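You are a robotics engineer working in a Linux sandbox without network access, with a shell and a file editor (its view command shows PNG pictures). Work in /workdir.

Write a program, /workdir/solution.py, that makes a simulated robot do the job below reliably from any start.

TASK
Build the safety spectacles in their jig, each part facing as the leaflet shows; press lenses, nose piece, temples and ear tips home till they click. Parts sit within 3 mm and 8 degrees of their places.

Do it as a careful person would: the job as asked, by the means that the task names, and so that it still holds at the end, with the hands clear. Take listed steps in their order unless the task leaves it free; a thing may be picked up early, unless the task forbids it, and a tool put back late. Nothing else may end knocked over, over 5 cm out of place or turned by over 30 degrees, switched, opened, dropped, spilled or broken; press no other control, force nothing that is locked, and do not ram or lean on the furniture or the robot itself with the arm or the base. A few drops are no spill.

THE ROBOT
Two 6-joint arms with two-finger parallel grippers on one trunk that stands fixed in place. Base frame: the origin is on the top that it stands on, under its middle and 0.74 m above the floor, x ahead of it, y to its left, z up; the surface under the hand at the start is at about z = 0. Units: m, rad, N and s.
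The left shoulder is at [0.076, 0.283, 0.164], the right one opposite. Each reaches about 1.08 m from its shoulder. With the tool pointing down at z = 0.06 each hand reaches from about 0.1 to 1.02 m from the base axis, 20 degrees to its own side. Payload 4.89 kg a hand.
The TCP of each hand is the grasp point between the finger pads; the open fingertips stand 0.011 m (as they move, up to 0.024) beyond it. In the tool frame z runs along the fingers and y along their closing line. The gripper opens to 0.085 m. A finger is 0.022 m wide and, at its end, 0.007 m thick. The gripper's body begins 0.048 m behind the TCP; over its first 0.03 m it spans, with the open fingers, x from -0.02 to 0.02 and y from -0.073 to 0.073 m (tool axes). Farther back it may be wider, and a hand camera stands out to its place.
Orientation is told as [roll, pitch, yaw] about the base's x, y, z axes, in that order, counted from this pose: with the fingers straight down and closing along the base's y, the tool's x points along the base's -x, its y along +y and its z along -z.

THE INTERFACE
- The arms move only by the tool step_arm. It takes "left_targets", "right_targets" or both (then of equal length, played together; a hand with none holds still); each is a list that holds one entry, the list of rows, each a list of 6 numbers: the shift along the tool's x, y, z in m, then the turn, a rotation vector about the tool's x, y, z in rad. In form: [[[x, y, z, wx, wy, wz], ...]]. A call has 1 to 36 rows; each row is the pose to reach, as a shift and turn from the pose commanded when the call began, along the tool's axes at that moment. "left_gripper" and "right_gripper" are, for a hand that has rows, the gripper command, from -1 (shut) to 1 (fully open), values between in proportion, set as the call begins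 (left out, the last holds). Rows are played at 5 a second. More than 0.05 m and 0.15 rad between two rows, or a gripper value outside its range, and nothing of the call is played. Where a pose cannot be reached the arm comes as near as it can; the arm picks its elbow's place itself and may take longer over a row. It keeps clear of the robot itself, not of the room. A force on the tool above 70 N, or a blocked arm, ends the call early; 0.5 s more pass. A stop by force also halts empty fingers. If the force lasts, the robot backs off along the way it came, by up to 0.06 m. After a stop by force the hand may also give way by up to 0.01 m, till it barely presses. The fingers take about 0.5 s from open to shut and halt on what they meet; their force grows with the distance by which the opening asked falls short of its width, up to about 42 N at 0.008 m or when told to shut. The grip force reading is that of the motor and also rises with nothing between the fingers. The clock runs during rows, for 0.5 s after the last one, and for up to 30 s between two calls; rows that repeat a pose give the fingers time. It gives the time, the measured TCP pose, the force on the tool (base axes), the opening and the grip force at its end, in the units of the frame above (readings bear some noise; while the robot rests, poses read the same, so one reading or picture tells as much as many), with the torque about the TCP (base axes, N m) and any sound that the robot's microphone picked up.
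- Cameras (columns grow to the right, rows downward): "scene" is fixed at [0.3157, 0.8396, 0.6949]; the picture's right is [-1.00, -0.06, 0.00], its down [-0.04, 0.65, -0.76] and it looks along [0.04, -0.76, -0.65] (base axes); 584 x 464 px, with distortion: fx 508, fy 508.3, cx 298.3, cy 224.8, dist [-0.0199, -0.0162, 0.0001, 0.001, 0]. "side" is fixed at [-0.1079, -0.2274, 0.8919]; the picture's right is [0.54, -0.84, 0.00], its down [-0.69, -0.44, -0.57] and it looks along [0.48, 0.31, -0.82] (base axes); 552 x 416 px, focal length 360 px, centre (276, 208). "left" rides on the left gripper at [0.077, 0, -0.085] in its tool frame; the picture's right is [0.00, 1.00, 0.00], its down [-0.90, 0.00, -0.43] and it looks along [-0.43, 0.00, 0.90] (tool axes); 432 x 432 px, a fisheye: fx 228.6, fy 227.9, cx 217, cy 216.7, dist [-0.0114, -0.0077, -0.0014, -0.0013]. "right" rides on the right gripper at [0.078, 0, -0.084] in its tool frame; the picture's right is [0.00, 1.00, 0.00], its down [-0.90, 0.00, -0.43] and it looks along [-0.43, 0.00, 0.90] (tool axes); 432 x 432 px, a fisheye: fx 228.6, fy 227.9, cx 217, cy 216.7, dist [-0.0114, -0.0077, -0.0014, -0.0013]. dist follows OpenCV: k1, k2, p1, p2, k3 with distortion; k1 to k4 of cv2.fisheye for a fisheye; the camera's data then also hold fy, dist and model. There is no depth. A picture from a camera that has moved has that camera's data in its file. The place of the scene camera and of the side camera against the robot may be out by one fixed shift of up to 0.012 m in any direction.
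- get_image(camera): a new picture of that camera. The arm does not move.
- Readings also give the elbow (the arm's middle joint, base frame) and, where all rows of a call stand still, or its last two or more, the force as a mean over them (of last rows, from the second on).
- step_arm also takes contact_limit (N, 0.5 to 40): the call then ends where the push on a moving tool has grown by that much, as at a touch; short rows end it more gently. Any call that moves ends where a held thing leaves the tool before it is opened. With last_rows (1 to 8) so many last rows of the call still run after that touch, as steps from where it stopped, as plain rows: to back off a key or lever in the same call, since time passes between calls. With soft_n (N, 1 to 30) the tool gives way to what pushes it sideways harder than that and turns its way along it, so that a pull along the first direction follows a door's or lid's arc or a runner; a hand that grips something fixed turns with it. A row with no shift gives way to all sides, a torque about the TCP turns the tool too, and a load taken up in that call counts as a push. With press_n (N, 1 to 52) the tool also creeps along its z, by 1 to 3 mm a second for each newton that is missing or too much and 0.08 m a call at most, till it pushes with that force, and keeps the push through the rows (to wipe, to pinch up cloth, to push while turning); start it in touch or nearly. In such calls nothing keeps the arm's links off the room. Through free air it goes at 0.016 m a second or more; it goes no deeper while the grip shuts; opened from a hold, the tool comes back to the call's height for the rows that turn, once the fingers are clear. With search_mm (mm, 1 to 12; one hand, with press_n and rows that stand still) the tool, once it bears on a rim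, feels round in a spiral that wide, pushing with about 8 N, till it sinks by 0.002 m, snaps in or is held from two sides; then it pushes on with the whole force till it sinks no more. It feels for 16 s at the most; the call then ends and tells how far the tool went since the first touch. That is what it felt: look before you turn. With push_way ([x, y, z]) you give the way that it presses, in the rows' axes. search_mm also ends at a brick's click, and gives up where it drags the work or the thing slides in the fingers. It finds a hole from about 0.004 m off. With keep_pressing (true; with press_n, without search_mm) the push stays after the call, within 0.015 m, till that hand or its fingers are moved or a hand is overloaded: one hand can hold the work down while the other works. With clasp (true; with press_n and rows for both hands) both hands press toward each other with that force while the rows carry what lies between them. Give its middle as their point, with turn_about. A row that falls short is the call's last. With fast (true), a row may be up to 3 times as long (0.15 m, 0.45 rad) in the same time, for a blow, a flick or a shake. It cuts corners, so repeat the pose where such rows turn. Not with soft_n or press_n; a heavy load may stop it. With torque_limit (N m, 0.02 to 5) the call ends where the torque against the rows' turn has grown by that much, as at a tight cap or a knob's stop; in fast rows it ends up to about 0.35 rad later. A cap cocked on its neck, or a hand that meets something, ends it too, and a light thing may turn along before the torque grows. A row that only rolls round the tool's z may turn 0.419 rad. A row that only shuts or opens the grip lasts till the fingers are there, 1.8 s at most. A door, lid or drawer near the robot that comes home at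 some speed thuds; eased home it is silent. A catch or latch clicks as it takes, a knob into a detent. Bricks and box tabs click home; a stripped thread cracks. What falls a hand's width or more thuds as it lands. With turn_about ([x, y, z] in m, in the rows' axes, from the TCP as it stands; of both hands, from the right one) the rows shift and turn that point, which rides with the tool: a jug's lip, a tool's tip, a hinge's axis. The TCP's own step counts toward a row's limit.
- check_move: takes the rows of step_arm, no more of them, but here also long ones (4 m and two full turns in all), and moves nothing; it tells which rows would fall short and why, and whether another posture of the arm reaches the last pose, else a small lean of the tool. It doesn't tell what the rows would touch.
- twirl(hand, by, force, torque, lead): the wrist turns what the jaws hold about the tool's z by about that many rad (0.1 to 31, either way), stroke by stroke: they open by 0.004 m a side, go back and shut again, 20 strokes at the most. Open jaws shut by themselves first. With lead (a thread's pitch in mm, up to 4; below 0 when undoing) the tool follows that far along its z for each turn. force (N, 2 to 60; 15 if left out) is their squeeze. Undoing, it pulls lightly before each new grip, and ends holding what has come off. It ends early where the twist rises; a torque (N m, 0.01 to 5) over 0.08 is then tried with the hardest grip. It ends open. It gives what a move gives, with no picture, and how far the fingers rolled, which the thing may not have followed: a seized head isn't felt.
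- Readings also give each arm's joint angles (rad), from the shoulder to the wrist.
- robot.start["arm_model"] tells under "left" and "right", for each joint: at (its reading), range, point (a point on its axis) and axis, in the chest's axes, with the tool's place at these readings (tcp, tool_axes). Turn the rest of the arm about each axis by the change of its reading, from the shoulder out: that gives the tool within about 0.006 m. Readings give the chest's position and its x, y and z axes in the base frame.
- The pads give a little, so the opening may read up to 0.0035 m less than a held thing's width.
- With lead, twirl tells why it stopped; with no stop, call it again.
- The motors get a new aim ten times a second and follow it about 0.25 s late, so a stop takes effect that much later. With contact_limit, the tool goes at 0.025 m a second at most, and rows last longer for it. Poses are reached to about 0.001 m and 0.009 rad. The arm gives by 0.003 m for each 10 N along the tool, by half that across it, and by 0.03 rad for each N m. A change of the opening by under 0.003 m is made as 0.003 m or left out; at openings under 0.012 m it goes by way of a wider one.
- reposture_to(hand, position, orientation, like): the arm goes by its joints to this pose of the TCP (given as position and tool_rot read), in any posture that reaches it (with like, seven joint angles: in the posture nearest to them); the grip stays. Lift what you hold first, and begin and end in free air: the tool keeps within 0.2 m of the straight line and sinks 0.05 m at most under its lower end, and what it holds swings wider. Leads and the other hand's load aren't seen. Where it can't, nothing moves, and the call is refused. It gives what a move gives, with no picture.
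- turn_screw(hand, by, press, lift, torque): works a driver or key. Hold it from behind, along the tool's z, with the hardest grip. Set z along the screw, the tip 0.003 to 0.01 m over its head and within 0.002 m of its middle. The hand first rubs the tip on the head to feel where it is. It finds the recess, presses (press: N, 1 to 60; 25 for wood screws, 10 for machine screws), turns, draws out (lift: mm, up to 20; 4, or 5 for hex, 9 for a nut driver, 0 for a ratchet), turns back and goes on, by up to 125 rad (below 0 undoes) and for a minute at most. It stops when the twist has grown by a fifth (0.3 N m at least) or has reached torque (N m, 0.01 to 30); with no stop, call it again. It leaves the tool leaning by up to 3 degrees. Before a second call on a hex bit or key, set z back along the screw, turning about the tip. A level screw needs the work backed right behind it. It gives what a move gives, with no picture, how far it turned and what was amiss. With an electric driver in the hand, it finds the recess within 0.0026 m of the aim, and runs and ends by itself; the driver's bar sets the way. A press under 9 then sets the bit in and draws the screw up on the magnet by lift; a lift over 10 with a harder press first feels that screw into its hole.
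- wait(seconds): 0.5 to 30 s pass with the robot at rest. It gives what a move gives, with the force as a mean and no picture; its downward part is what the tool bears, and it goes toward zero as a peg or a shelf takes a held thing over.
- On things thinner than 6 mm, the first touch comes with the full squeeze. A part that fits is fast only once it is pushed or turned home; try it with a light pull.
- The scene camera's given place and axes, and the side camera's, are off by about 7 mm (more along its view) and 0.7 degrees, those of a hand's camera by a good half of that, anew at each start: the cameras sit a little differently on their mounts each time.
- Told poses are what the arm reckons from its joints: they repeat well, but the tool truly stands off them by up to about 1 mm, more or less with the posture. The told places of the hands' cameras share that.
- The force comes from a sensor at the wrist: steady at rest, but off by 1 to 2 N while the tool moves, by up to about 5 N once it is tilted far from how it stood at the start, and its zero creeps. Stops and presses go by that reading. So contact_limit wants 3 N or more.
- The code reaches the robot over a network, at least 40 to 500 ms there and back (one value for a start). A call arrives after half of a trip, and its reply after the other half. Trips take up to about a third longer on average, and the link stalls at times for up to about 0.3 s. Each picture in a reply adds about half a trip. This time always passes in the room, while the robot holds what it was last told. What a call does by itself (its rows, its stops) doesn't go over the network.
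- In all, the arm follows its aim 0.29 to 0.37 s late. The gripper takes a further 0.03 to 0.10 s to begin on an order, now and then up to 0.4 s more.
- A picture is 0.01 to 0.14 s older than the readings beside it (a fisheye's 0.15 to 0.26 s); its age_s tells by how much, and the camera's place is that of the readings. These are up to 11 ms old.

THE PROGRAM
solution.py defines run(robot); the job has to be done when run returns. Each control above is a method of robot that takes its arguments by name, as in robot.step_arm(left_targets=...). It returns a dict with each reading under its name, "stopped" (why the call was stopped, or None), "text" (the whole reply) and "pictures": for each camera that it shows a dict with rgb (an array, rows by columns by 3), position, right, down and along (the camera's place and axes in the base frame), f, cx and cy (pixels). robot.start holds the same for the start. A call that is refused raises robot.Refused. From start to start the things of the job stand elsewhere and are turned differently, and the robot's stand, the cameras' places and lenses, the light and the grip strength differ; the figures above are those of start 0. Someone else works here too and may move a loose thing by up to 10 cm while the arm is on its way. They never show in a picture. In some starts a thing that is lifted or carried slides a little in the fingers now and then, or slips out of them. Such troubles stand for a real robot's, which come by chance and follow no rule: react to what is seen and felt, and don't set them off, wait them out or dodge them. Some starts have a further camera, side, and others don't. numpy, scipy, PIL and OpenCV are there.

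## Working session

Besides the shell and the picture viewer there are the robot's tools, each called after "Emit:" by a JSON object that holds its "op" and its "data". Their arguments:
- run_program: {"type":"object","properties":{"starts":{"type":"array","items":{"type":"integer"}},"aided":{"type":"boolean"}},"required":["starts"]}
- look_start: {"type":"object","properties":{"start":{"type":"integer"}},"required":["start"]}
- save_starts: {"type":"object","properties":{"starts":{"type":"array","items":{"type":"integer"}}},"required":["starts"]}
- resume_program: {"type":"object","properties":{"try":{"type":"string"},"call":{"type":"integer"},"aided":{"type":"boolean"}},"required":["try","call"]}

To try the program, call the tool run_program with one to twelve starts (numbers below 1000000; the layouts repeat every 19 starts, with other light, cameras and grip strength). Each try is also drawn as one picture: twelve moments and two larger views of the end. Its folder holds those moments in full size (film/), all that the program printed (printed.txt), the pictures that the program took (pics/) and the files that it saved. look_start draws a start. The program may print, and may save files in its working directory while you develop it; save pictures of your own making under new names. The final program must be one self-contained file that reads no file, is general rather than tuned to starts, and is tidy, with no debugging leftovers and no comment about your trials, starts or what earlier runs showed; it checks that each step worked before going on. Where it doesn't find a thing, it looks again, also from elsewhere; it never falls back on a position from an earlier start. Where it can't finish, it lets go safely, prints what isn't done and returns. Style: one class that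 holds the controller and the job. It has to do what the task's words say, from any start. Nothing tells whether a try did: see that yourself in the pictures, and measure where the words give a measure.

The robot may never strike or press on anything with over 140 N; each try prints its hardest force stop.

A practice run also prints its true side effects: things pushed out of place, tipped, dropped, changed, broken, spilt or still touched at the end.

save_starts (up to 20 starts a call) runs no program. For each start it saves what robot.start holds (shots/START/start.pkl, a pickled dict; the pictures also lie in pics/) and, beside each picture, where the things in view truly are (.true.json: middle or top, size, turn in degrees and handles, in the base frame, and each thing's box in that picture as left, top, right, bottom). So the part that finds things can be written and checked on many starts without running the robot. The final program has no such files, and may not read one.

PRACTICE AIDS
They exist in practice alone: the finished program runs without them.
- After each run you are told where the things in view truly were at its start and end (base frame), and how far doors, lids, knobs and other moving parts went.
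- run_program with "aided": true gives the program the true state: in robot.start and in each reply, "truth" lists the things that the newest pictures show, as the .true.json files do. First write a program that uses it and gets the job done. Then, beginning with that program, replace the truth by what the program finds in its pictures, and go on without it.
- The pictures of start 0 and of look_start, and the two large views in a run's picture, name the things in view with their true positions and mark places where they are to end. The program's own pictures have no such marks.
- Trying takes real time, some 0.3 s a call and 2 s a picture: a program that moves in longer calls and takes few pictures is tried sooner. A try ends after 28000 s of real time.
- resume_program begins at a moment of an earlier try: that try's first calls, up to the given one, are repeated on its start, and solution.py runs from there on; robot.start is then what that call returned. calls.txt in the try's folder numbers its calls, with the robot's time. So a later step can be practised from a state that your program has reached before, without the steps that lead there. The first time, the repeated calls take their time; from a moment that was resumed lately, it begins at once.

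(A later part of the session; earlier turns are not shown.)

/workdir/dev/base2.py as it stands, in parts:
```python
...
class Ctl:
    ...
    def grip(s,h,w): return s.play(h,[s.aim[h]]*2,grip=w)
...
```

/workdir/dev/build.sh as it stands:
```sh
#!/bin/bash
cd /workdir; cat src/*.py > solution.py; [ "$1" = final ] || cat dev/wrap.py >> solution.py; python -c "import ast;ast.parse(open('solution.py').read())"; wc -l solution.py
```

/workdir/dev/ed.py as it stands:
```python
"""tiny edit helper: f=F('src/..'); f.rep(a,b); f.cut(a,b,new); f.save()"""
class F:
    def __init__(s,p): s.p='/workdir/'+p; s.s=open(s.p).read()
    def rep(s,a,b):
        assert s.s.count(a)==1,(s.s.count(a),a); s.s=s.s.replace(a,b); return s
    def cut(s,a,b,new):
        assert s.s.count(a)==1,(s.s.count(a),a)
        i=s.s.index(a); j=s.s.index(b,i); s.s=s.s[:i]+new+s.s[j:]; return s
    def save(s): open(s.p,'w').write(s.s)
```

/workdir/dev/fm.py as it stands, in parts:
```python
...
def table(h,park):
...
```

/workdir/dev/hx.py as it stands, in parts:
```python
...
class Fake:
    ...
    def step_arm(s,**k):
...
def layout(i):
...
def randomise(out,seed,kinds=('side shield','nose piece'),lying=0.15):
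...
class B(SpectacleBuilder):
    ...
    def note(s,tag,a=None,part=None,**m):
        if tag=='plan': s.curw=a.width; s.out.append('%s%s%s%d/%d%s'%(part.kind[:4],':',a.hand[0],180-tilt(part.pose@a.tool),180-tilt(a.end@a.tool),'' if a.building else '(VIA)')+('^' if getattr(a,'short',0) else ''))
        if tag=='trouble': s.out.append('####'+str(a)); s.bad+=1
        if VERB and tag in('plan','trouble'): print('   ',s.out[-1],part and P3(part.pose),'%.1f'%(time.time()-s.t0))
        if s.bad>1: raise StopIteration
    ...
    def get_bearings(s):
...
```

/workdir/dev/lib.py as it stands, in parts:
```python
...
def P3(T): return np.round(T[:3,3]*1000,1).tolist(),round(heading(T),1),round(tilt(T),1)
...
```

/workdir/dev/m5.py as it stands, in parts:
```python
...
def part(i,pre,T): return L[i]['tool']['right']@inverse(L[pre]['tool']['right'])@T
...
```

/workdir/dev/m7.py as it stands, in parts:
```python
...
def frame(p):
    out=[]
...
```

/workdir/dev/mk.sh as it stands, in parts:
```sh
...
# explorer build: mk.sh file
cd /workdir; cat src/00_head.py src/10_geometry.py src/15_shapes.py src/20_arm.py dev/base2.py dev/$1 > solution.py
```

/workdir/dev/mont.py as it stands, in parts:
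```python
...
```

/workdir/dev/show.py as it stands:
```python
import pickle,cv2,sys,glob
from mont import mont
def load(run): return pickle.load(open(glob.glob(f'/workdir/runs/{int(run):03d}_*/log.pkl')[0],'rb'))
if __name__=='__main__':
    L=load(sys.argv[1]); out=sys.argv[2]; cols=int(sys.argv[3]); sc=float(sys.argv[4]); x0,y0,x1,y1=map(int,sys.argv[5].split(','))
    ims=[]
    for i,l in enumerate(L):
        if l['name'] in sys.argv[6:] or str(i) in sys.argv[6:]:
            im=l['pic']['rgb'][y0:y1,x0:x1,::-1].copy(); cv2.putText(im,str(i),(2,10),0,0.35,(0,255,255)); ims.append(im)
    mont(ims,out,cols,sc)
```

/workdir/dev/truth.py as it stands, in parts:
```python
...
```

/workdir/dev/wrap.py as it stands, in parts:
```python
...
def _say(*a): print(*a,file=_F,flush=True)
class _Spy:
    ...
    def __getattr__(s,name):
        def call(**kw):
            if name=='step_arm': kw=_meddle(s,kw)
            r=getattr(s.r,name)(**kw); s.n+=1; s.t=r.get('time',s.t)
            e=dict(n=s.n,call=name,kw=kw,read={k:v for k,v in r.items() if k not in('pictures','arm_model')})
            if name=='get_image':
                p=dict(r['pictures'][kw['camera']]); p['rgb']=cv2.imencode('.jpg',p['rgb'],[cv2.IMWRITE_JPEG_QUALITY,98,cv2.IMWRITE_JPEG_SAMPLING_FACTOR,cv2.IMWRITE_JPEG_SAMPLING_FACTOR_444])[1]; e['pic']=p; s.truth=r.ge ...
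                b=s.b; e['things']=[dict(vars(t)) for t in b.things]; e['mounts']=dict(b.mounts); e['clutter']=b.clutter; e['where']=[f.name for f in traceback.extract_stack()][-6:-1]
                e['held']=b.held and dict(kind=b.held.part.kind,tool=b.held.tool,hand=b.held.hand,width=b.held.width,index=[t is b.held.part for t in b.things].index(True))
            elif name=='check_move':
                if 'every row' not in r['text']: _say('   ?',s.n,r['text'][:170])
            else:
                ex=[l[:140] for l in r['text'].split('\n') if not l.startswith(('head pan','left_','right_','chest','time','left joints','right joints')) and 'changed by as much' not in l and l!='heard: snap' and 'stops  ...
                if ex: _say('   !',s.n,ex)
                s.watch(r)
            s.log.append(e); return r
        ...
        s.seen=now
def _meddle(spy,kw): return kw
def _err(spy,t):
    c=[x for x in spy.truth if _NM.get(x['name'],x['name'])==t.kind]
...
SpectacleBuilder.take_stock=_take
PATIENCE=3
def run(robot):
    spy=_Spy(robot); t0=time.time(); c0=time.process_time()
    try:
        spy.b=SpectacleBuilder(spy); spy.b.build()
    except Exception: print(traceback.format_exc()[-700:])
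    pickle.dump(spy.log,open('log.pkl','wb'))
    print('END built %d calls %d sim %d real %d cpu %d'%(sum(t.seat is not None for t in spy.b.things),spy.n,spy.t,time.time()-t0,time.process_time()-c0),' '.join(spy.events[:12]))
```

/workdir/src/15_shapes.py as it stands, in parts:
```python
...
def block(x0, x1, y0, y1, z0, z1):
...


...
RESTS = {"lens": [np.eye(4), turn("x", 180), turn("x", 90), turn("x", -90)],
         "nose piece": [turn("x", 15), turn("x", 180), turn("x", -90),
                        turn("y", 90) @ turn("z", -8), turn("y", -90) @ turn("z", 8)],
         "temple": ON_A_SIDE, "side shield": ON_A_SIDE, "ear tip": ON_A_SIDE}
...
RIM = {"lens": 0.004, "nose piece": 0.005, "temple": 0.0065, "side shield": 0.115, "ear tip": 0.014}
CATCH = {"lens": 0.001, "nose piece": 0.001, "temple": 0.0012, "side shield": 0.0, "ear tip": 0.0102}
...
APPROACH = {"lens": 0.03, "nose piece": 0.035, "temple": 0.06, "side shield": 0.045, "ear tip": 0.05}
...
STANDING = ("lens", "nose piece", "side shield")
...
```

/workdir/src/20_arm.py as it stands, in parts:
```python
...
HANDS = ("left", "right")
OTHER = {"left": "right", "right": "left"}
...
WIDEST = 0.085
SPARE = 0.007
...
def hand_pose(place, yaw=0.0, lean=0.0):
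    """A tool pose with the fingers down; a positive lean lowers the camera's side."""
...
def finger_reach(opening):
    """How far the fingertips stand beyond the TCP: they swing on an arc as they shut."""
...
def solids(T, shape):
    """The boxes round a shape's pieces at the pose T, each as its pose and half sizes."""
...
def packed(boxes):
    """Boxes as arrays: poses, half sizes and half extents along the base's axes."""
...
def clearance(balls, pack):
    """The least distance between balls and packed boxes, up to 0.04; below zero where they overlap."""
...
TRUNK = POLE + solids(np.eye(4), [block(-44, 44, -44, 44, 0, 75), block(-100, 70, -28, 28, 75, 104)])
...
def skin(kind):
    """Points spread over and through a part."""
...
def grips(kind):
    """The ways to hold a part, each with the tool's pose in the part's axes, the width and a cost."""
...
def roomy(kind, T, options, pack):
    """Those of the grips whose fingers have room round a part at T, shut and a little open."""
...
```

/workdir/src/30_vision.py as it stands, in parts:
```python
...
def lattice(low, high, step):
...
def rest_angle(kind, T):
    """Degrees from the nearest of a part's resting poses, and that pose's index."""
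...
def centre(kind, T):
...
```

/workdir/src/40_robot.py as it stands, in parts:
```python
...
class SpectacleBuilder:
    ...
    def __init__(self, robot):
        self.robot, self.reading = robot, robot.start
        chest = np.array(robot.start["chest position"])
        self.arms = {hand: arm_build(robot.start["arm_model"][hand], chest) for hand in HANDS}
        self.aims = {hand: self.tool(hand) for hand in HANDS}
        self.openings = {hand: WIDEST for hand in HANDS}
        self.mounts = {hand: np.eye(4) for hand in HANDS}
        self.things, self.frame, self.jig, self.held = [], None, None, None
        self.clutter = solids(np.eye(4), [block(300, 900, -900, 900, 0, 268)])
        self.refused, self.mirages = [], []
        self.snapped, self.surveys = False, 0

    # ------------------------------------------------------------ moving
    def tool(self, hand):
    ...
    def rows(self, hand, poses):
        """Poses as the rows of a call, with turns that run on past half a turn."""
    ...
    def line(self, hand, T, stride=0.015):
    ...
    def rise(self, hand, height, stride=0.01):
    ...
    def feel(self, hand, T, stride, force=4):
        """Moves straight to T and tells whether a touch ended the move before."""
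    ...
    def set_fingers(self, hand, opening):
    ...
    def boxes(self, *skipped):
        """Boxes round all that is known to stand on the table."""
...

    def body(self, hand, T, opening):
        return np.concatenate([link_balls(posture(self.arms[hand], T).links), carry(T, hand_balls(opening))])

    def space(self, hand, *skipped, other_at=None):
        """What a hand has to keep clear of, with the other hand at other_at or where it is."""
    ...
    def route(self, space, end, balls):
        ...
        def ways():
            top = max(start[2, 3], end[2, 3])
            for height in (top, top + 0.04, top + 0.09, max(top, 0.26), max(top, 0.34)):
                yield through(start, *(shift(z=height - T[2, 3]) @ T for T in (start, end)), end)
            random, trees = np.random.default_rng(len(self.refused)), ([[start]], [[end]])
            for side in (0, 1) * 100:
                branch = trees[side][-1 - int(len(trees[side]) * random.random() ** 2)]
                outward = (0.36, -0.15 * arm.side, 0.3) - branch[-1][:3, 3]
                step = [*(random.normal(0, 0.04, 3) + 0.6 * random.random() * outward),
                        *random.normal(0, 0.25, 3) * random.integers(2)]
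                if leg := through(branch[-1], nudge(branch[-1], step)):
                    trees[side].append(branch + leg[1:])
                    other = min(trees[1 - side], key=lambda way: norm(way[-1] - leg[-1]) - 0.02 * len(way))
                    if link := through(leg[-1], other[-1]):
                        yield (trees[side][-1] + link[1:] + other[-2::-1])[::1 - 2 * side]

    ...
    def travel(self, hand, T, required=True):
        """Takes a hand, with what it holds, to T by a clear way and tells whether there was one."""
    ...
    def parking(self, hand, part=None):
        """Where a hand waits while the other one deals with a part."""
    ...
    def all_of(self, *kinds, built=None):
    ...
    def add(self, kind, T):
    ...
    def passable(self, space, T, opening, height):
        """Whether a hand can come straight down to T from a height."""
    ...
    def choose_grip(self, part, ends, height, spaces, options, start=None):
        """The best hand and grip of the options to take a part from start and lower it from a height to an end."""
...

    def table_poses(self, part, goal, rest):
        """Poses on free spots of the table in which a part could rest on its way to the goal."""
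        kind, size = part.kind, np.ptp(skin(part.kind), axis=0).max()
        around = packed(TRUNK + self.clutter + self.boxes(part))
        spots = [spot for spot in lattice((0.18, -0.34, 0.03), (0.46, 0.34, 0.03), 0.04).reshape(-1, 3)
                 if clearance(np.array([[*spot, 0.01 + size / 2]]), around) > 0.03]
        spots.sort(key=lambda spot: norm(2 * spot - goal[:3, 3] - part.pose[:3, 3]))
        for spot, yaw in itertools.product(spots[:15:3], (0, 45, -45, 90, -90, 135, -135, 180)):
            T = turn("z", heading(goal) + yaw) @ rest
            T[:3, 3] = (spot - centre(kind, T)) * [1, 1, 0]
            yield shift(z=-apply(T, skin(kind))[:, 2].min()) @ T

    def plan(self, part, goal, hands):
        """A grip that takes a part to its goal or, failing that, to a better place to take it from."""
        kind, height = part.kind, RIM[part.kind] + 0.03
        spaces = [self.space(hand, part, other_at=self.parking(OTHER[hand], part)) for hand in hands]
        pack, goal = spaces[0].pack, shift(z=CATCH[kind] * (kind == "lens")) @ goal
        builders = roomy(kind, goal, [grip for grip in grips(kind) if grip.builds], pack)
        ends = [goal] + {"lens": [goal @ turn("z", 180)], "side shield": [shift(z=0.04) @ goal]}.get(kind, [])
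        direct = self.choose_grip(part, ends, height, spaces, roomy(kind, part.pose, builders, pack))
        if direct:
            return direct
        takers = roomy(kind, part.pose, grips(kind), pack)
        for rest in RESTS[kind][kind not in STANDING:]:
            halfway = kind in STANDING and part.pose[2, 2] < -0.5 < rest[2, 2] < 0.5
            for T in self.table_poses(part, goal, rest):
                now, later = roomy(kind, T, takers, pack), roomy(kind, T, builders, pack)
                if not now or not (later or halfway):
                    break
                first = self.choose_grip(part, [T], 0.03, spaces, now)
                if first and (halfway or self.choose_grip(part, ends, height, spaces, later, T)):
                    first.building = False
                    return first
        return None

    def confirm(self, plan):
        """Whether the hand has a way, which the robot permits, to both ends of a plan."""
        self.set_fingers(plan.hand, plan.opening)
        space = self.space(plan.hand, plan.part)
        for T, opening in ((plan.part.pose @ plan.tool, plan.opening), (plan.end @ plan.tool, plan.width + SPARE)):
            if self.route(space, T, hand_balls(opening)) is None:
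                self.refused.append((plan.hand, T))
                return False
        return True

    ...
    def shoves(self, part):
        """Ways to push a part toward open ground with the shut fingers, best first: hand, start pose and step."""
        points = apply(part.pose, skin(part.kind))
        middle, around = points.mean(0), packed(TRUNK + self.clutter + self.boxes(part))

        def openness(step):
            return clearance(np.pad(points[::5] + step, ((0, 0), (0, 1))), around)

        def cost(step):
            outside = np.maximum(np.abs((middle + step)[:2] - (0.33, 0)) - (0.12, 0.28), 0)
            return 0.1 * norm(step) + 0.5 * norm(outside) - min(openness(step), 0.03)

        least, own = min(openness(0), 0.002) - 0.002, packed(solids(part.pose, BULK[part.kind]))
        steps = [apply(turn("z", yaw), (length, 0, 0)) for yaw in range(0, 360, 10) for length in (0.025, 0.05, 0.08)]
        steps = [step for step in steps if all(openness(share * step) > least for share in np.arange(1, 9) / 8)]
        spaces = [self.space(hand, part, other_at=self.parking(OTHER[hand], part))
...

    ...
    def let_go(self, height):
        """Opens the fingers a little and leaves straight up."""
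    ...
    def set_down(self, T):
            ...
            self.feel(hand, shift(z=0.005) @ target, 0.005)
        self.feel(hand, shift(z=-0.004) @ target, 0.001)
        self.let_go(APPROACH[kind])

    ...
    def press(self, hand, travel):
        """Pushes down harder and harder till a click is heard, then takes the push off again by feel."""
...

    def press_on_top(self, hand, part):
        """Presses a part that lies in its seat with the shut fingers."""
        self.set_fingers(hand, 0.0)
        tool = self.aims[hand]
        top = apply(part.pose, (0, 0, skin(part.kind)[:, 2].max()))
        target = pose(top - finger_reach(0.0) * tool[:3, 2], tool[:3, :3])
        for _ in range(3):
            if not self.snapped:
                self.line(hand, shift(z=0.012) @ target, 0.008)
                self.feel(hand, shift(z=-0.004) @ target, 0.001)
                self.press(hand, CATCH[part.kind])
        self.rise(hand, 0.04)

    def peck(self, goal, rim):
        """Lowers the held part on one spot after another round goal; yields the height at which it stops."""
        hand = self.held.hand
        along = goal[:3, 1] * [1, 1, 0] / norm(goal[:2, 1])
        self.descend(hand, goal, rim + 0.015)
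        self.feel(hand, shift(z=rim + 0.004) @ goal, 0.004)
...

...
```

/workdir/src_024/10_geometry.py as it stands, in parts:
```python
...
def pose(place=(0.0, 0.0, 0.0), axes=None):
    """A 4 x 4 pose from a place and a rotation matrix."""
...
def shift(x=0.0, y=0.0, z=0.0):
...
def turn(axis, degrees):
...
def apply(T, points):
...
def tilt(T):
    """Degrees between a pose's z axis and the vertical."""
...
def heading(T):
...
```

```bash
cd /workdir/dev && cat > p3.py <<'E'
from ed import F
f=F('src/40_robot.py')
f.cut('''    def table_poses(self, part, goal, rest):''','''    def confirm(self, plan):''','''    def table_poses(self, part, goal, rest):
        """Poses over free spots of the table in which a part could rest on its way to the goal."""
        kind, size = part.kind, np.ptp(skin(part.kind), axis=0).max()
        around = packed(TRUNK + self.clutter + self.boxes(part))
        spots = [spot for spot in lattice((0.18, -0.34, 0.03), (0.46, 0.34, 0.03), 0.04).reshape(-1, 3)
                 if clearance(np.array([[*spot, 0.01 + size / 2]]), around) > 0.03]
        spots.sort(key=lambda spot: norm(2 * spot - goal[:3, 3] - part.pose[:3, 3]))
        for spot, yaw in itertools.product(spots[:15:3], (0, 45, -45, 90, -90, 135, -135, 180)):
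            T = turn("z", heading(goal) + yaw) @ rest
            T[:3, 3] = (spot - centre(kind, T)) * [1, 1, 0]
            yield shift(z=0.003 * (kind == "nose piece") - apply(T, skin(kind))[:, 2].min()) @ T

    def plan(self, part, goal, hands):
        """A grip that takes a part to its goal or, failing that, to a better place to take it from."""
        kind, height = part.kind, RIM[part.kind] + 0.03
        spaces = [self.space(hand, part, other_at=self.parking(OTHER[hand], part)) for hand in hands]
        pack, goal = spaces[0].pack, shift(z=CATCH[kind] * (kind == "lens")) @ goal
        builders = roomy(kind, goal, [grip for grip in grips(kind) if grip.builds], pack)
        ends = [goal] + {"lens": [goal @ turn("z", 180)], "side shield": [shift(z=0.04) @ goal]}.get(kind, [])
        direct = self.choose_grip(part, ends, height, spaces, roomy(kind, part.pose, builders, pack))
        if direct:
            return direct
        takers, rests = roomy(kind, part.pose, grips(kind), pack), RESTS[kind][kind not in STANDING:]
        cramped = self.openness(part) < 0.025
        detours = [(rest, True) for rest in rests] + [
            (rest, False) for rest in rests if cramped or part.pose[2, 2] < -0.5 < rest[2, 2] < 0.5]
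        for rest, last in detours:
            for T in self.table_poses(part, goal, rest):
                now, later = roomy(kind, T, takers, pack), roomy(kind, T, builders, pack)
                if not now or last and not later:
                    break
                first = self.choose_grip(part, [T], 0.03, spaces, now)
                if first and (not last or self.choose_grip(part, ends, height, spaces, later, T)):
                    first.building = False
                    return first
        return None

''')
f.rep('''    def body(self, hand, T, opening):''','''    def openness(self, part, step=0.0):
        """How far a part, shifted by a step, is from all else that stands on the table."""
        points = apply(part.pose, skin(part.kind)[::5]) + step
        return clearance(np.pad(points, ((0, 0), (0, 1))), packed(TRUNK + self.clutter + self.boxes(part)))

    def body(self, hand, T, opening):''')
f.rep('''        middle, around = points.mean(0), packed(TRUNK + self.clutter + self.boxes(part))

        def openness(step):
            return clearance(np.pad(points[::5] + step, ((0, 0), (0, 1))), around)
''','''        middle, openness = points.mean(0), functools.partial(self.openness, part)
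''')
f.rep('min(openness(0), 0.002)','min(openness(), 0.002)')
f.rep('''        self.feel(hand, shift(z=-0.004) @ target, 0.001)
        self.let_go(APPROACH[kind])''','''        self.feel(hand, shift(z=-0.007) @ target, 0.001)
        self.let_go(APPROACH[kind])''')
f.save()
E
python p3.py; export OMP_NUM_THREADS=1 OPENBLAS_NUM_THREADS=1; (python hx.py 4 6 5 d21 d9 d13 > /tmp/a.txt &  python hx.py d25 d1 d29 d33 d5 d37 > /tmp/b.txt; wait); cut -c1-250 /tmp/a.txt /tmp/b.txt
```

```text
4 OK  9 rows 3046 calls 429 pics 94 cpu 90 lens:r0/0 lens:r0/0 nose:l15/0 temp:l0/0 temp:r0/0 SHOVE1 SHOVE1 side:r30/59(VIA) side:l0/0^ side:l15/15^ ear :r0/0 ear :l0/0
6 OK  9 rows 2433 calls 384 pics 93 cpu 58 lens:r0/0 lens:l0/0 nose:l15/0 temp:r0/0 temp:r0/0 side:l0/0(VIA) side:l0/0^ SHOVE1 side:r30/59(VIA) side:r0/0^ ear :r0/0 ear :r0/0
5 OK  9 rows 2522 calls 387 pics 93 cpu 75 lens:l0/0 lens:r0/0 nose:l15/0 temp:r0/0 temp:r0/0 side:r0/0(VIA) side:r44/45(VIA) side:l0/0^ side:r15/15^ ear :r0/0 ear :l0/0
d21 BAD 2 rows 2878 calls 417 pics 86 cpu 183 lens:l0/0 lens:l0/0 SHOVE1 SHOVE1 SHOVE1 SHOVE1 nose:r0/0(VIA) SHOVE1 SHOVE1 SHOVE1 ####no grip takes the nose piece to its seat SHOVE1 SHOVE1 SHOVE1 SHOVE1 SHOVE1 SHOVE1 SHOVE1 SHOVE1 ####no grip takes t
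d9 OK  9 rows 2507 calls 383 pics 91 cpu 90 lens:l0/0 lens:l0/0 SHOVE1 nose:l44/60(VIA) nose:r15/0 temp:r0/0 temp:r0/0 side:l0/0^ side:l15/15^ ear :r0/0 ear :r15/15
d13 BAD 2 rows 3532 calls 451 pics 84 cpu 72 lens:l0/0 lens:l0/0 SHOVE1 SHOVE1 SHOVE1 SHOVE1 SHOVE1 SHOVE1 SHOVE1 SHOVE1 ####no grip takes the nose piece to its seat SHOVE1 SHOVE1 SHOVE1 SHOVE1 SHOVE1 SHOVE1 SHOVE1 SHOVE1 ####no grip takes the nose p
d25 BAD 2 rows 3700 calls 463 pics 84 cpu 84 lens:r0/0 lens:l0/0 SHOVE1 SHOVE1 SHOVE1 SHOVE1 SHOVE1 SHOVE1 SHOVE1 SHOVE1 ####no grip takes the nose piece to its seat SHOVE1 SHOVE1 SHOVE1 SHOVE1 SHOVE1 SHOVE1 SHOVE1 SHOVE1 ####no grip takes the nose p
d1 BAD 2 rows 2709 calls 411 pics 84 cpu 90 lens:l0/0 lens:l0/0 SHOVE1 SHOVE1 SHOVE1 SHOVE1 SHOVE1 SHOVE1 SHOVE1 SHOVE1 ####no grip takes the nose piece to its seat SHOVE1 SHOVE1 SHOVE1 SHOVE1 SHOVE1 SHOVE1 SHOVE1 SHOVE1 ####no grip takes the nose pi
d29 BAD 2 rows 2924 calls 416 pics 84 cpu 57 lens:l0/0 lens:l0/0 SHOVE1 SHOVE1 SHOVE1 SHOVE1 SHOVE1 SHOVE1 SHOVE1 SHOVE1 ####no grip takes the nose piece to its seat SHOVE1 SHOVE1 SHOVE1 SHOVE1 SHOVE1 SHOVE1 SHOVE1 SHOVE1 ####no grip takes the nose p
d33 OK  9 rows 2295 calls 361 pics 88 cpu 63 lens:l0/0 lens:l0/0 nose:l44/60(VIA) nose:l15/0 temp:r0/0 temp:r0/0 side:l0/0^ side:l0/0^ ear :l0/0 ear :l15/15
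d5 BAD 2 rows 2556 calls 391 pics 84 cpu 60 lens:l0/0 lens:r0/0 SHOVE1 SHOVE1 SHOVE1 SHOVE1 SHOVE1 SHOVE1 SHOVE1 SHOVE1 ####no grip takes the nose piece to its seat SHOVE1 SHOVE1 SHOVE1 SHOVE1 SHOVE1 SHOVE1 SHOVE1 SHOVE1 ####no grip takes the nose pi
d37 BAD 2 rows 3672 calls 466 pics 84 cpu 90 lens:l0/0 lens:l0/0 SHOVE1 SHOVE1 SHOVE1 SHOVE1 SHOVE1 SHOVE1 SHOVE1 SHOVE1 ####no grip takes the nose piece to its seat SHOVE1 SHOVE1 SHOVE1 SHOVE1 SHOVE1 SHOVE1 SHOVE1 SHOVE1 ####no grip takes the nose p
```

```bash
cd /workdir/dev && cat > g2.py <<'E'
from lib import *
pack=packed(solids(np.eye(4), [block(-1000, 1200, -1200, 1200, -100, 0)]))
k='nose piece'; g=grips(k)
P=[shift(z=-apply(r,skin(k))[:,2].min())@r for r in RESTS[k]]
for i in (1,2,3):
    o=roomy(k,P[i],g,pack)
    for j in range(5):
      for up in (.003,.006):
        oo=roomy(k,shift(z=up)@P[j],o,pack); print(i,'->',j,up,sorted({(x.group,round(180-tilt(P[i]@x.tool)),round(180-tilt(P[j]@x.tool))) for x in oo})[:5] if i!=j else '')
print([np.round(np.degrees(np.arccos(r[2,2]))) for r in RESTS[k]], RESTS[k][3][2,:3])
E
python g2.py | cut -c1-200
```

```text
1 -> 0 0.003 []
1 -> 0 0.006 []
1 -> 1 0.003 
1 -> 1 0.006 
1 -> 2 0.003 [((2, 120), 60, 30), ((2, 135), 45, 45), ((2, 150), 30, 60)]
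1 -> 2 0.006 [((2, 120), 60, 30), ((2, 135), 45, 45), ((2, 150), 30, 60)]
1 -> 3 0.003 [((1, 120), 60, 31), ((1, 135), 45, 46), ((1, 150), 30, 60)]
1 -> 3 0.006 [((1, 120), 60, 31), ((1, 135), 45, 46), ((1, 150), 30, 60)]
1 -> 4 0.003 [((1, -150), 30, 60), ((1, -135), 45, 46), ((1, -120), 60, 31)]
1 -> 4 0.006 [((1, -150), 30, 60), ((1, -135), 45, 46), ((1, -120), 60, 31)]
2 -> 0 0.003 [((2, 30), 60, 45), ((2, 45), 45, 60)]
2 -> 0 0.006 [((2, 30), 60, 45), ((2, 45), 45, 60)]
2 -> 1 0.003 [((2, 120), 30, 60), ((2, 135), 45, 45), ((2, 150), 60, 30)]
2 -> 1 0.006 [((2, 120), 30, 60), ((2, 135), 45, 45), ((2, 150), 60, 30)]
2 -> 2 0.003 
2 -> 2 0.006 
2 -> 3 0.003 []
2 -> 3 0.006 []
2 -> 4 0.003 []
2 -> 4 0.006 []
3 -> 0 0.003 []
3 -> 0 0.006 []
3 -> 1 0.003 [((1, 120), 31, 60), ((1, 135), 46, 45), ((1, 150), 60, 30)]
3 -> 1 0.006 [((1, 120), 31, 60), ((1, 135), 46, 45), ((1, 150), 60, 30)]
3 -> 2 0.003 []
3 -> 2 0.006 []
3 -> 3 0.003 
3 -> 3 0.006 
3 -> 4 0.003 []
3 -> 4 0.006 []
[np.float64(15.0), np.float64(180.0), np.float64(90.0), np.float64(90.0), np.float64(90.0)] [-9.90268069e-01 -1.39173101e-01  2.22044605e-16]
```

```bash
cd /workdir/dev && cat > p3.py <<'E'
from ed import F
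f=F('src/15_shapes.py')
f.rep('''turn("y", 90) @ turn("z", -8), turn("y", -90) @ turn("z", 8)],''','''turn("y", 90) @ turn("z", -8), turn("y", -90) @ turn("z", 8), np.eye(4)],''')
f.save()
f=F('src/40_robot.py')
f.rep('''shift(z=0.003 * (kind == "nose piece") - apply(T, skin(kind))[:, 2].min())''','''shift(z=-apply(T, skin(kind))[:, 2].min())''')
f.rep('Poses over free spots','Poses on free spots')
f.cut('''    def press_on_top(self, hand, part):''','''    def peck(self''','''    def press_on_top(self, hand, part):
        """Presses a part that lies in its seat with the shut fingers, held as upright as there is room for."""
        top, space = apply(part.pose, (0, 0, skin(part.kind)[:, 2].max())), self.space(hand, part)
        yaw = np.degrees(np.arctan2(-self.aims[hand][0, 1], self.aims[hand][1, 1]))
        self.set_fingers(hand, 0.0)
        for lean, swivel in itertools.product((0, 10, -10, 20, -20), (0, 45, -45, 90, -90, 180)):
            target = hand_pose(top, yaw + swivel, lean) @ shift(z=-finger_reach(0.0))
            above = shift(z=0.012) @ target
            if self.passable(space, shift(z=0.002) @ target, 0.0, 0.03) and self.travel(hand, above, required=False):
                for _ in range(3):
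                    self.feel(hand, shift(z=-0.004) @ target, 0.001)
                    self.press(hand, CATCH[part.kind])
                    self.line(hand, above, 0.008)
                    if self.snapped:
                        break
                return self.rise(hand, 0.03)

''')
f.save()
E
python p3.py; export OMP_NUM_THREADS=1 OPENBLAS_NUM_THREADS=1; (python hx.py d21 d9 d13 d41 d45 > /tmp/a.txt &  python hx.py d25 d1 d29 d5 d37 > /tmp/b.txt; wait); cut -c1-250 /tmp/a.txt /tmp/b.txt
```

```text
d21 OK  9 rows 2705 calls 423 pics 97 cpu 220 lens:l0/0 lens:l0/0 SHOVE1 SHOVE1 SHOVE1 SHOVE1 nose:r30/59(VIA) nose:l0/0 temp:r0/0 temp:r0/0 side:l0/0^ side:l0/0^ ear :r0/0 ear :r0/0
d9 OK  9 rows 2289 calls 365 pics 88 cpu 60 lens:l0/0 lens:l0/0 nose:l30/59(VIA) nose:r0/0 temp:r0/0 temp:r0/0 side:l0/0^ side:l15/15^ ear :r0/0 ear :r15/15
d13 OK  9 rows 2317 calls 359 pics 86 cpu 48 lens:l0/0 lens:l0/0 nose:l0/0 temp:l0/0 temp:r0/0 side:r0/0^ side:l0/0^ ear :l0/0 ear :r0/0
d41 OK  9 rows 1898 calls 318 pics 80 cpu 27 lens:l0/0 lens:l0/0 nose:l0/0 temp:r0/0 temp:r0/0 side:l0/0^ side:l15/15^ ear :r0/0 ear :r0/0
d45 BAD 2 rows 3717 calls 485 pics 84 cpu 105 lens:l0/0 lens:l0/0 SHOVE1 SHOVE1 SHOVE1 SHOVE1 SHOVE1 SHOVE1 SHOVE1 SHOVE1 ####no grip takes the nose piece to its seat SHOVE1 SHOVE1 SHOVE1 SHOVE1 SHOVE1 SHOVE1 SHOVE1 SHOVE1 ####no grip takes the nose 
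d25 OK  9 rows 2457 calls 392 pics 93 cpu 72 lens:r0/0 lens:l0/0 nose:l0/0 temp:r0/0 temp:r0/0 side:l0/0(VIA) side:l0/0^ SHOVE1 side:r30/59(VIA) side:r0/0^ ear :r0/0 ear :r0/0
d1 OK  9 rows 2084 calls 349 pics 85 cpu 68 lens:l0/0 lens:l0/0 nose:r45/45(VIA) nose:r0/0 temp:r0/0 temp:r0/0 side:l0/0^ side:l0/0^ ear :r0/0 ear :r0/0
d29 OK  9 rows 2304 calls 377 pics 90 cpu 56 lens:l0/0 lens:l0/0 nose:r45/45(VIA) nose:r0/0 temp:l0/0 temp:r0/0 side:l30/59(VIA) side:l0/0^ side:r0/0^ ear :r0/0 ear :r0/0
d5 OK  9 rows 2494 calls 390 pics 93 cpu 65 lens:l0/0 lens:r0/0 nose:r0/0 temp:r0/0 temp:r0/0 side:r0/0(VIA) side:r44/45(VIA) side:l0/0^ side:r15/15^ ear :r0/0 ear :l0/0
d37 BAD 2 rows 2631 calls 408 pics 84 cpu 52 lens:l0/0 lens:l0/0 SHOVE1 SHOVE1 SHOVE1 SHOVE1 SHOVE1 SHOVE1 SHOVE1 SHOVE1 ####no grip takes the nose piece to its seat SHOVE1 SHOVE1 SHOVE1 SHOVE1 SHOVE1 SHOVE1 SHOVE1 SHOVE1 ####no grip takes the nose p
```

```bash
cd /workdir/dev && cat > g3.py <<'E'
from hx import *
for n in (37,45):
    lay=randomise(layout(n%19),n,('nose piece',),1.)
    r=Fake(); b=B(r); r.b=b; b.lay=lay; b.out=[]; b.bad=0; b.pics=0; b.t0=time.time(); b.get_bearings()
    p=b.all_of('nose piece')[0]; print(P3(p.pose),rest_angle(p.kind,p.pose),b.openness(p),P3(b.frame.pose),P3(b.all_of('leaflet')[0].pose))
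    spaces=[b.space(h,p,other_at=b.parking(OTHER[h],p)) for h in HANDS]
    ok={}
    for g in roomy(p.kind,p.pose,grips(p.kind),spaces[0].pack):
        for roll in (0,180):
            for s in spaces:
                if b.passable(s,p.pose@g.tool@turn('z',roll),g.width+SPARE,.035): ok.setdefault((s.hand,roll),set()).add(g.group)
    for k,v in ok.items(): print(k,sorted(v))
E
python g3.py | cut -c1-250
```

```text
([354.2, -151.2, 6.5], np.float64(-65.2), np.float64(90.0)) (np.float64(8.537736462515939e-07), np.int64(4)) 0.004939870812313646 ([300.0, 0.0, 26.0], np.float64(-90.0), np.float64(0.0)) ([503.4, 113.5, 0.0], np.float64(-100.0), np.float64(27.0))
([383.8, -16.5, 6.5], np.float64(-175.1), np.float64(90.0)) (np.float64(8.537736462515939e-07), np.int64(4)) 0.028020637963587284 ([300.0, 100.0, 26.0], np.float64(-90.0), np.float64(0.0)) ([460.0, 90.3, 0.0], np.float64(-89.0), np.float64(27.0))
('left', 0) [(1, -135), (1, -120), (1, -105), (1, -90), (1, -75)]
('right', 0) [(1, -135), (1, -120), (1, -105), (1, -90), (1, -75)]
('left', 180) [(1, -135), (1, -120), (1, -105), (1, -90), (1, -75)]
('right', 180) [(1, -135), (1, -120), (1, -105), (1, -90), (1, -75)]
```

```bash
cd /workdir/dev && cat > p3.py <<'E'
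from ed import F
f=F('src/40_robot.py')
f.rep('''        spots.sort(key=lambda spot: norm(2 * spot - goal[:3, 3] - part.pose[:3, 3]))
''','''        spots.sort(key=lambda spot: norm(2 * spot - goal[:3, 3] - part.pose[:3, 3])
                   - 4 * clearance(np.array([[*spot[:2], 0.1, 0.09]]), around))
''')
f.rep('''        cramped = self.openness(part) < 0.025
        detours = [(rest, True) for rest in rests] + [
            (rest, False) for rest in rests if cramped or part.pose[2, 2] < -0.5 < rest[2, 2] < 0.5]
''','''        swivel = turn("z", self.random.uniform(-90, 90))
        detours = [(rest, True) for rest in rests] + [
            (swivel @ rest, False) for rest in sorted(rests, key=lambda rest: -rest[2, 2])]
''')
f.rep('''        self.snapped, self.surveys = False, 0
''','''        self.snapped, self.surveys, self.random = False, 0, np.random.default_rng(0)
''')
f.rep('''random, trees = np.random.default_rng(len(self.refused)), ([[start]], [[end]])''','''random, trees = self.random, ([[start]], [[end]])''')
f.rep('''        points = apply(part.pose, skin(part.kind))
        middle, openness = points.mean(0), functools.partial(self.openness, part)
''','''        points = apply(part.pose, skin(part.kind))
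        middle, around = points.mean(0), packed(TRUNK + self.clutter + self.boxes(part))

        def openness(step):
            return clearance(np.pad(points[::5] + step, ((0, 0), (0, 1))), around)
''')
f.rep('min(openness(), 0.002)','min(openness(0), 0.002)')
f.cut('    def openness(self, part, step=0.0):','    def body(self','')
f.save()
E
python p3.py; sed -i "s/        if tag=='trouble': s.out/        if tag=='shove' and VERB: print('   shove',m)\n        if tag=='trouble': s.out/" hx.py; export OMP_NUM_THREADS=1 OPENBLAS_NUM_THREADS=1; (python hx.py d45 d21 d17 > /tmp/a.txt &  V=1 python hx.py d37 > /tmp/b.txt; wait); cut -c1-250 /tmp/a.txt; cut -c1-200 /tmp/b.txt | head -20
```

```text
d45 OK  9 rows 2330 calls 370 pics 90 cpu 42 lens:l0/0 lens:l0/0 nose:l8/8(VIA) nose:l45/45(VIA) nose:l0/0 temp:l0/0 temp:r0/0 side:l0/0^ side:r0/0^ ear :r0/0 ear :r0/0
d21 OK  9 rows 2391 calls 380 pics 90 cpu 36 lens:l0/0 lens:l0/0 nose:l0/0(VIA) nose:r44/45(VIA) nose:l0/0 temp:r0/0 temp:r0/0 side:l0/0^ side:l0/0^ ear :r0/0 ear :r0/0
d17 OK  9 rows 2421 calls 387 pics 90 cpu 35 lens:l0/0 lens:r0/0 nose:r30/60(VIA) nose:l59/45(VIA) nose:r15/0 temp:r0/0 temp:r0/0 side:l0/0^ side:r0/0^ ear :l0/0 ear :l15/15
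    lens:l0/0 ([243.0, 259.0, 21.3], np.float64(-101.0), np.float64(0.0)) 4.8
    lens:l0/0 ([226.0, 171.0, 21.3], np.float64(-101.0), np.float64(0.0)) 6.9
   shove {'x': np.float64(0.03830222215594891), 'y': np.float64(0.03213938048432697)}
    nose:l8/8(VIA) ([392.5, -119.1, 6.5], np.float64(-65.2), np.float64(90.0)) 27.6
    nose:r8/8(VIA) ([417.9, -28.4, 6.5], np.float64(-87.0), np.float64(90.0)) 29.7
    nose:l45/45(VIA) ([424.7, 27.3, 6.5], np.float64(74.3), np.float64(90.0)) 31.8
    nose:l0/0 ([428.4, 20.0, 4.9], np.float64(-90.0), np.float64(0.0)) 33.1
    temp:r0/0 ([378.0, -183.0, 11.5], np.float64(-81.0), np.float64(0.0)) 35.4
    temp:r0/0 ([307.0, -194.0, 11.5], np.float64(-81.0), np.float64(0.0)) 37.5
    side:r0/0^ ([232.1, -142.9, -0.3], np.float64(-38.0), np.float64(0.0)) 41.6
    side:r0/0^ ([395.2, -210.5, 11.6], np.float64(4.0), np.float64(0.0)) 46.0
    ear :r0/0 ([396.3, -302.0, 12.5], np.float64(-81.0), np.float64(0.0)) 48.6
    ear :r0/0 ([325.3, -313.0, 12.5], np.float64(-81.0), np.float64(0.0)) 50.5
the spectacles are built
d37 OK  9 rows 2662 calls 424 pics 98 cpu 51 lens:l0/0 lens:l0/0 SHOVE1 nose:l8/8(VIA) nose:r8/8(VIA) nose:l45/45(VIA) nose:l0/0 temp:r0/0 temp:r0/0 side:r0/0^ side:r0/0^ ear :r0/0 ear :r0/0
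```

```bash
cd /workdir/dev && cat > p3.py <<'E'
from ed import F
f=F('dev/wrap.py')
f.rep('''            if name=='step_arm': kw=_meddle(s,kw)
            r=getattr(s.r,name)(**kw); s.n+=1''','''            was=kw
            if name=='step_arm': kw=_meddle(s,kw)
            r=getattr(s.r,name)(**kw)
            if kw is not was: r=dict(r,stopped='the held thing left the tool')
            s.n+=1''')
f.rep('''def _meddle(spy,kw): return kw
''','''_DROPS=[]
def _meddle(spy,kw):
    b=spy.b
    if not(b and b.held and b.held.part.kind in _DROPS and {'line_up','travel'}<={f.name for f in traceback.extract_stack()}): return kw
    _DROPS.remove(b.held.part.kind); h=b.held.hand; rows=kw[h+'_targets'][0]; n=1+int(len(rows)*np.random.default_rng(int(spy.t*100)).random())
    spy.r.step_arm(**{h+'_targets':[rows[:n]]}); spy.r.step_arm(**{h+'_targets':[[[0.]*6]*3],h+'_gripper':2*(b.held.width+.012)/WIDEST-1}); spy.n+=2
    spy.log+=[dict(spy.log[-1],n=spy.n-k) for k in (1,0)]; _say('   DROP TEST',spy.n)
    return {h+'_targets':[[[0.]*6]*3],h+'_gripper':-1}
''')
f.rep('PATIENCE=3','PATIENCE=5')
f.rep("""' '.join(spy.events[:12]))""","""' '.join(spy.events[:6]))""")
f.save()
E
python p3.py; ./build.sh
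```

```text
1889 solution.py
```

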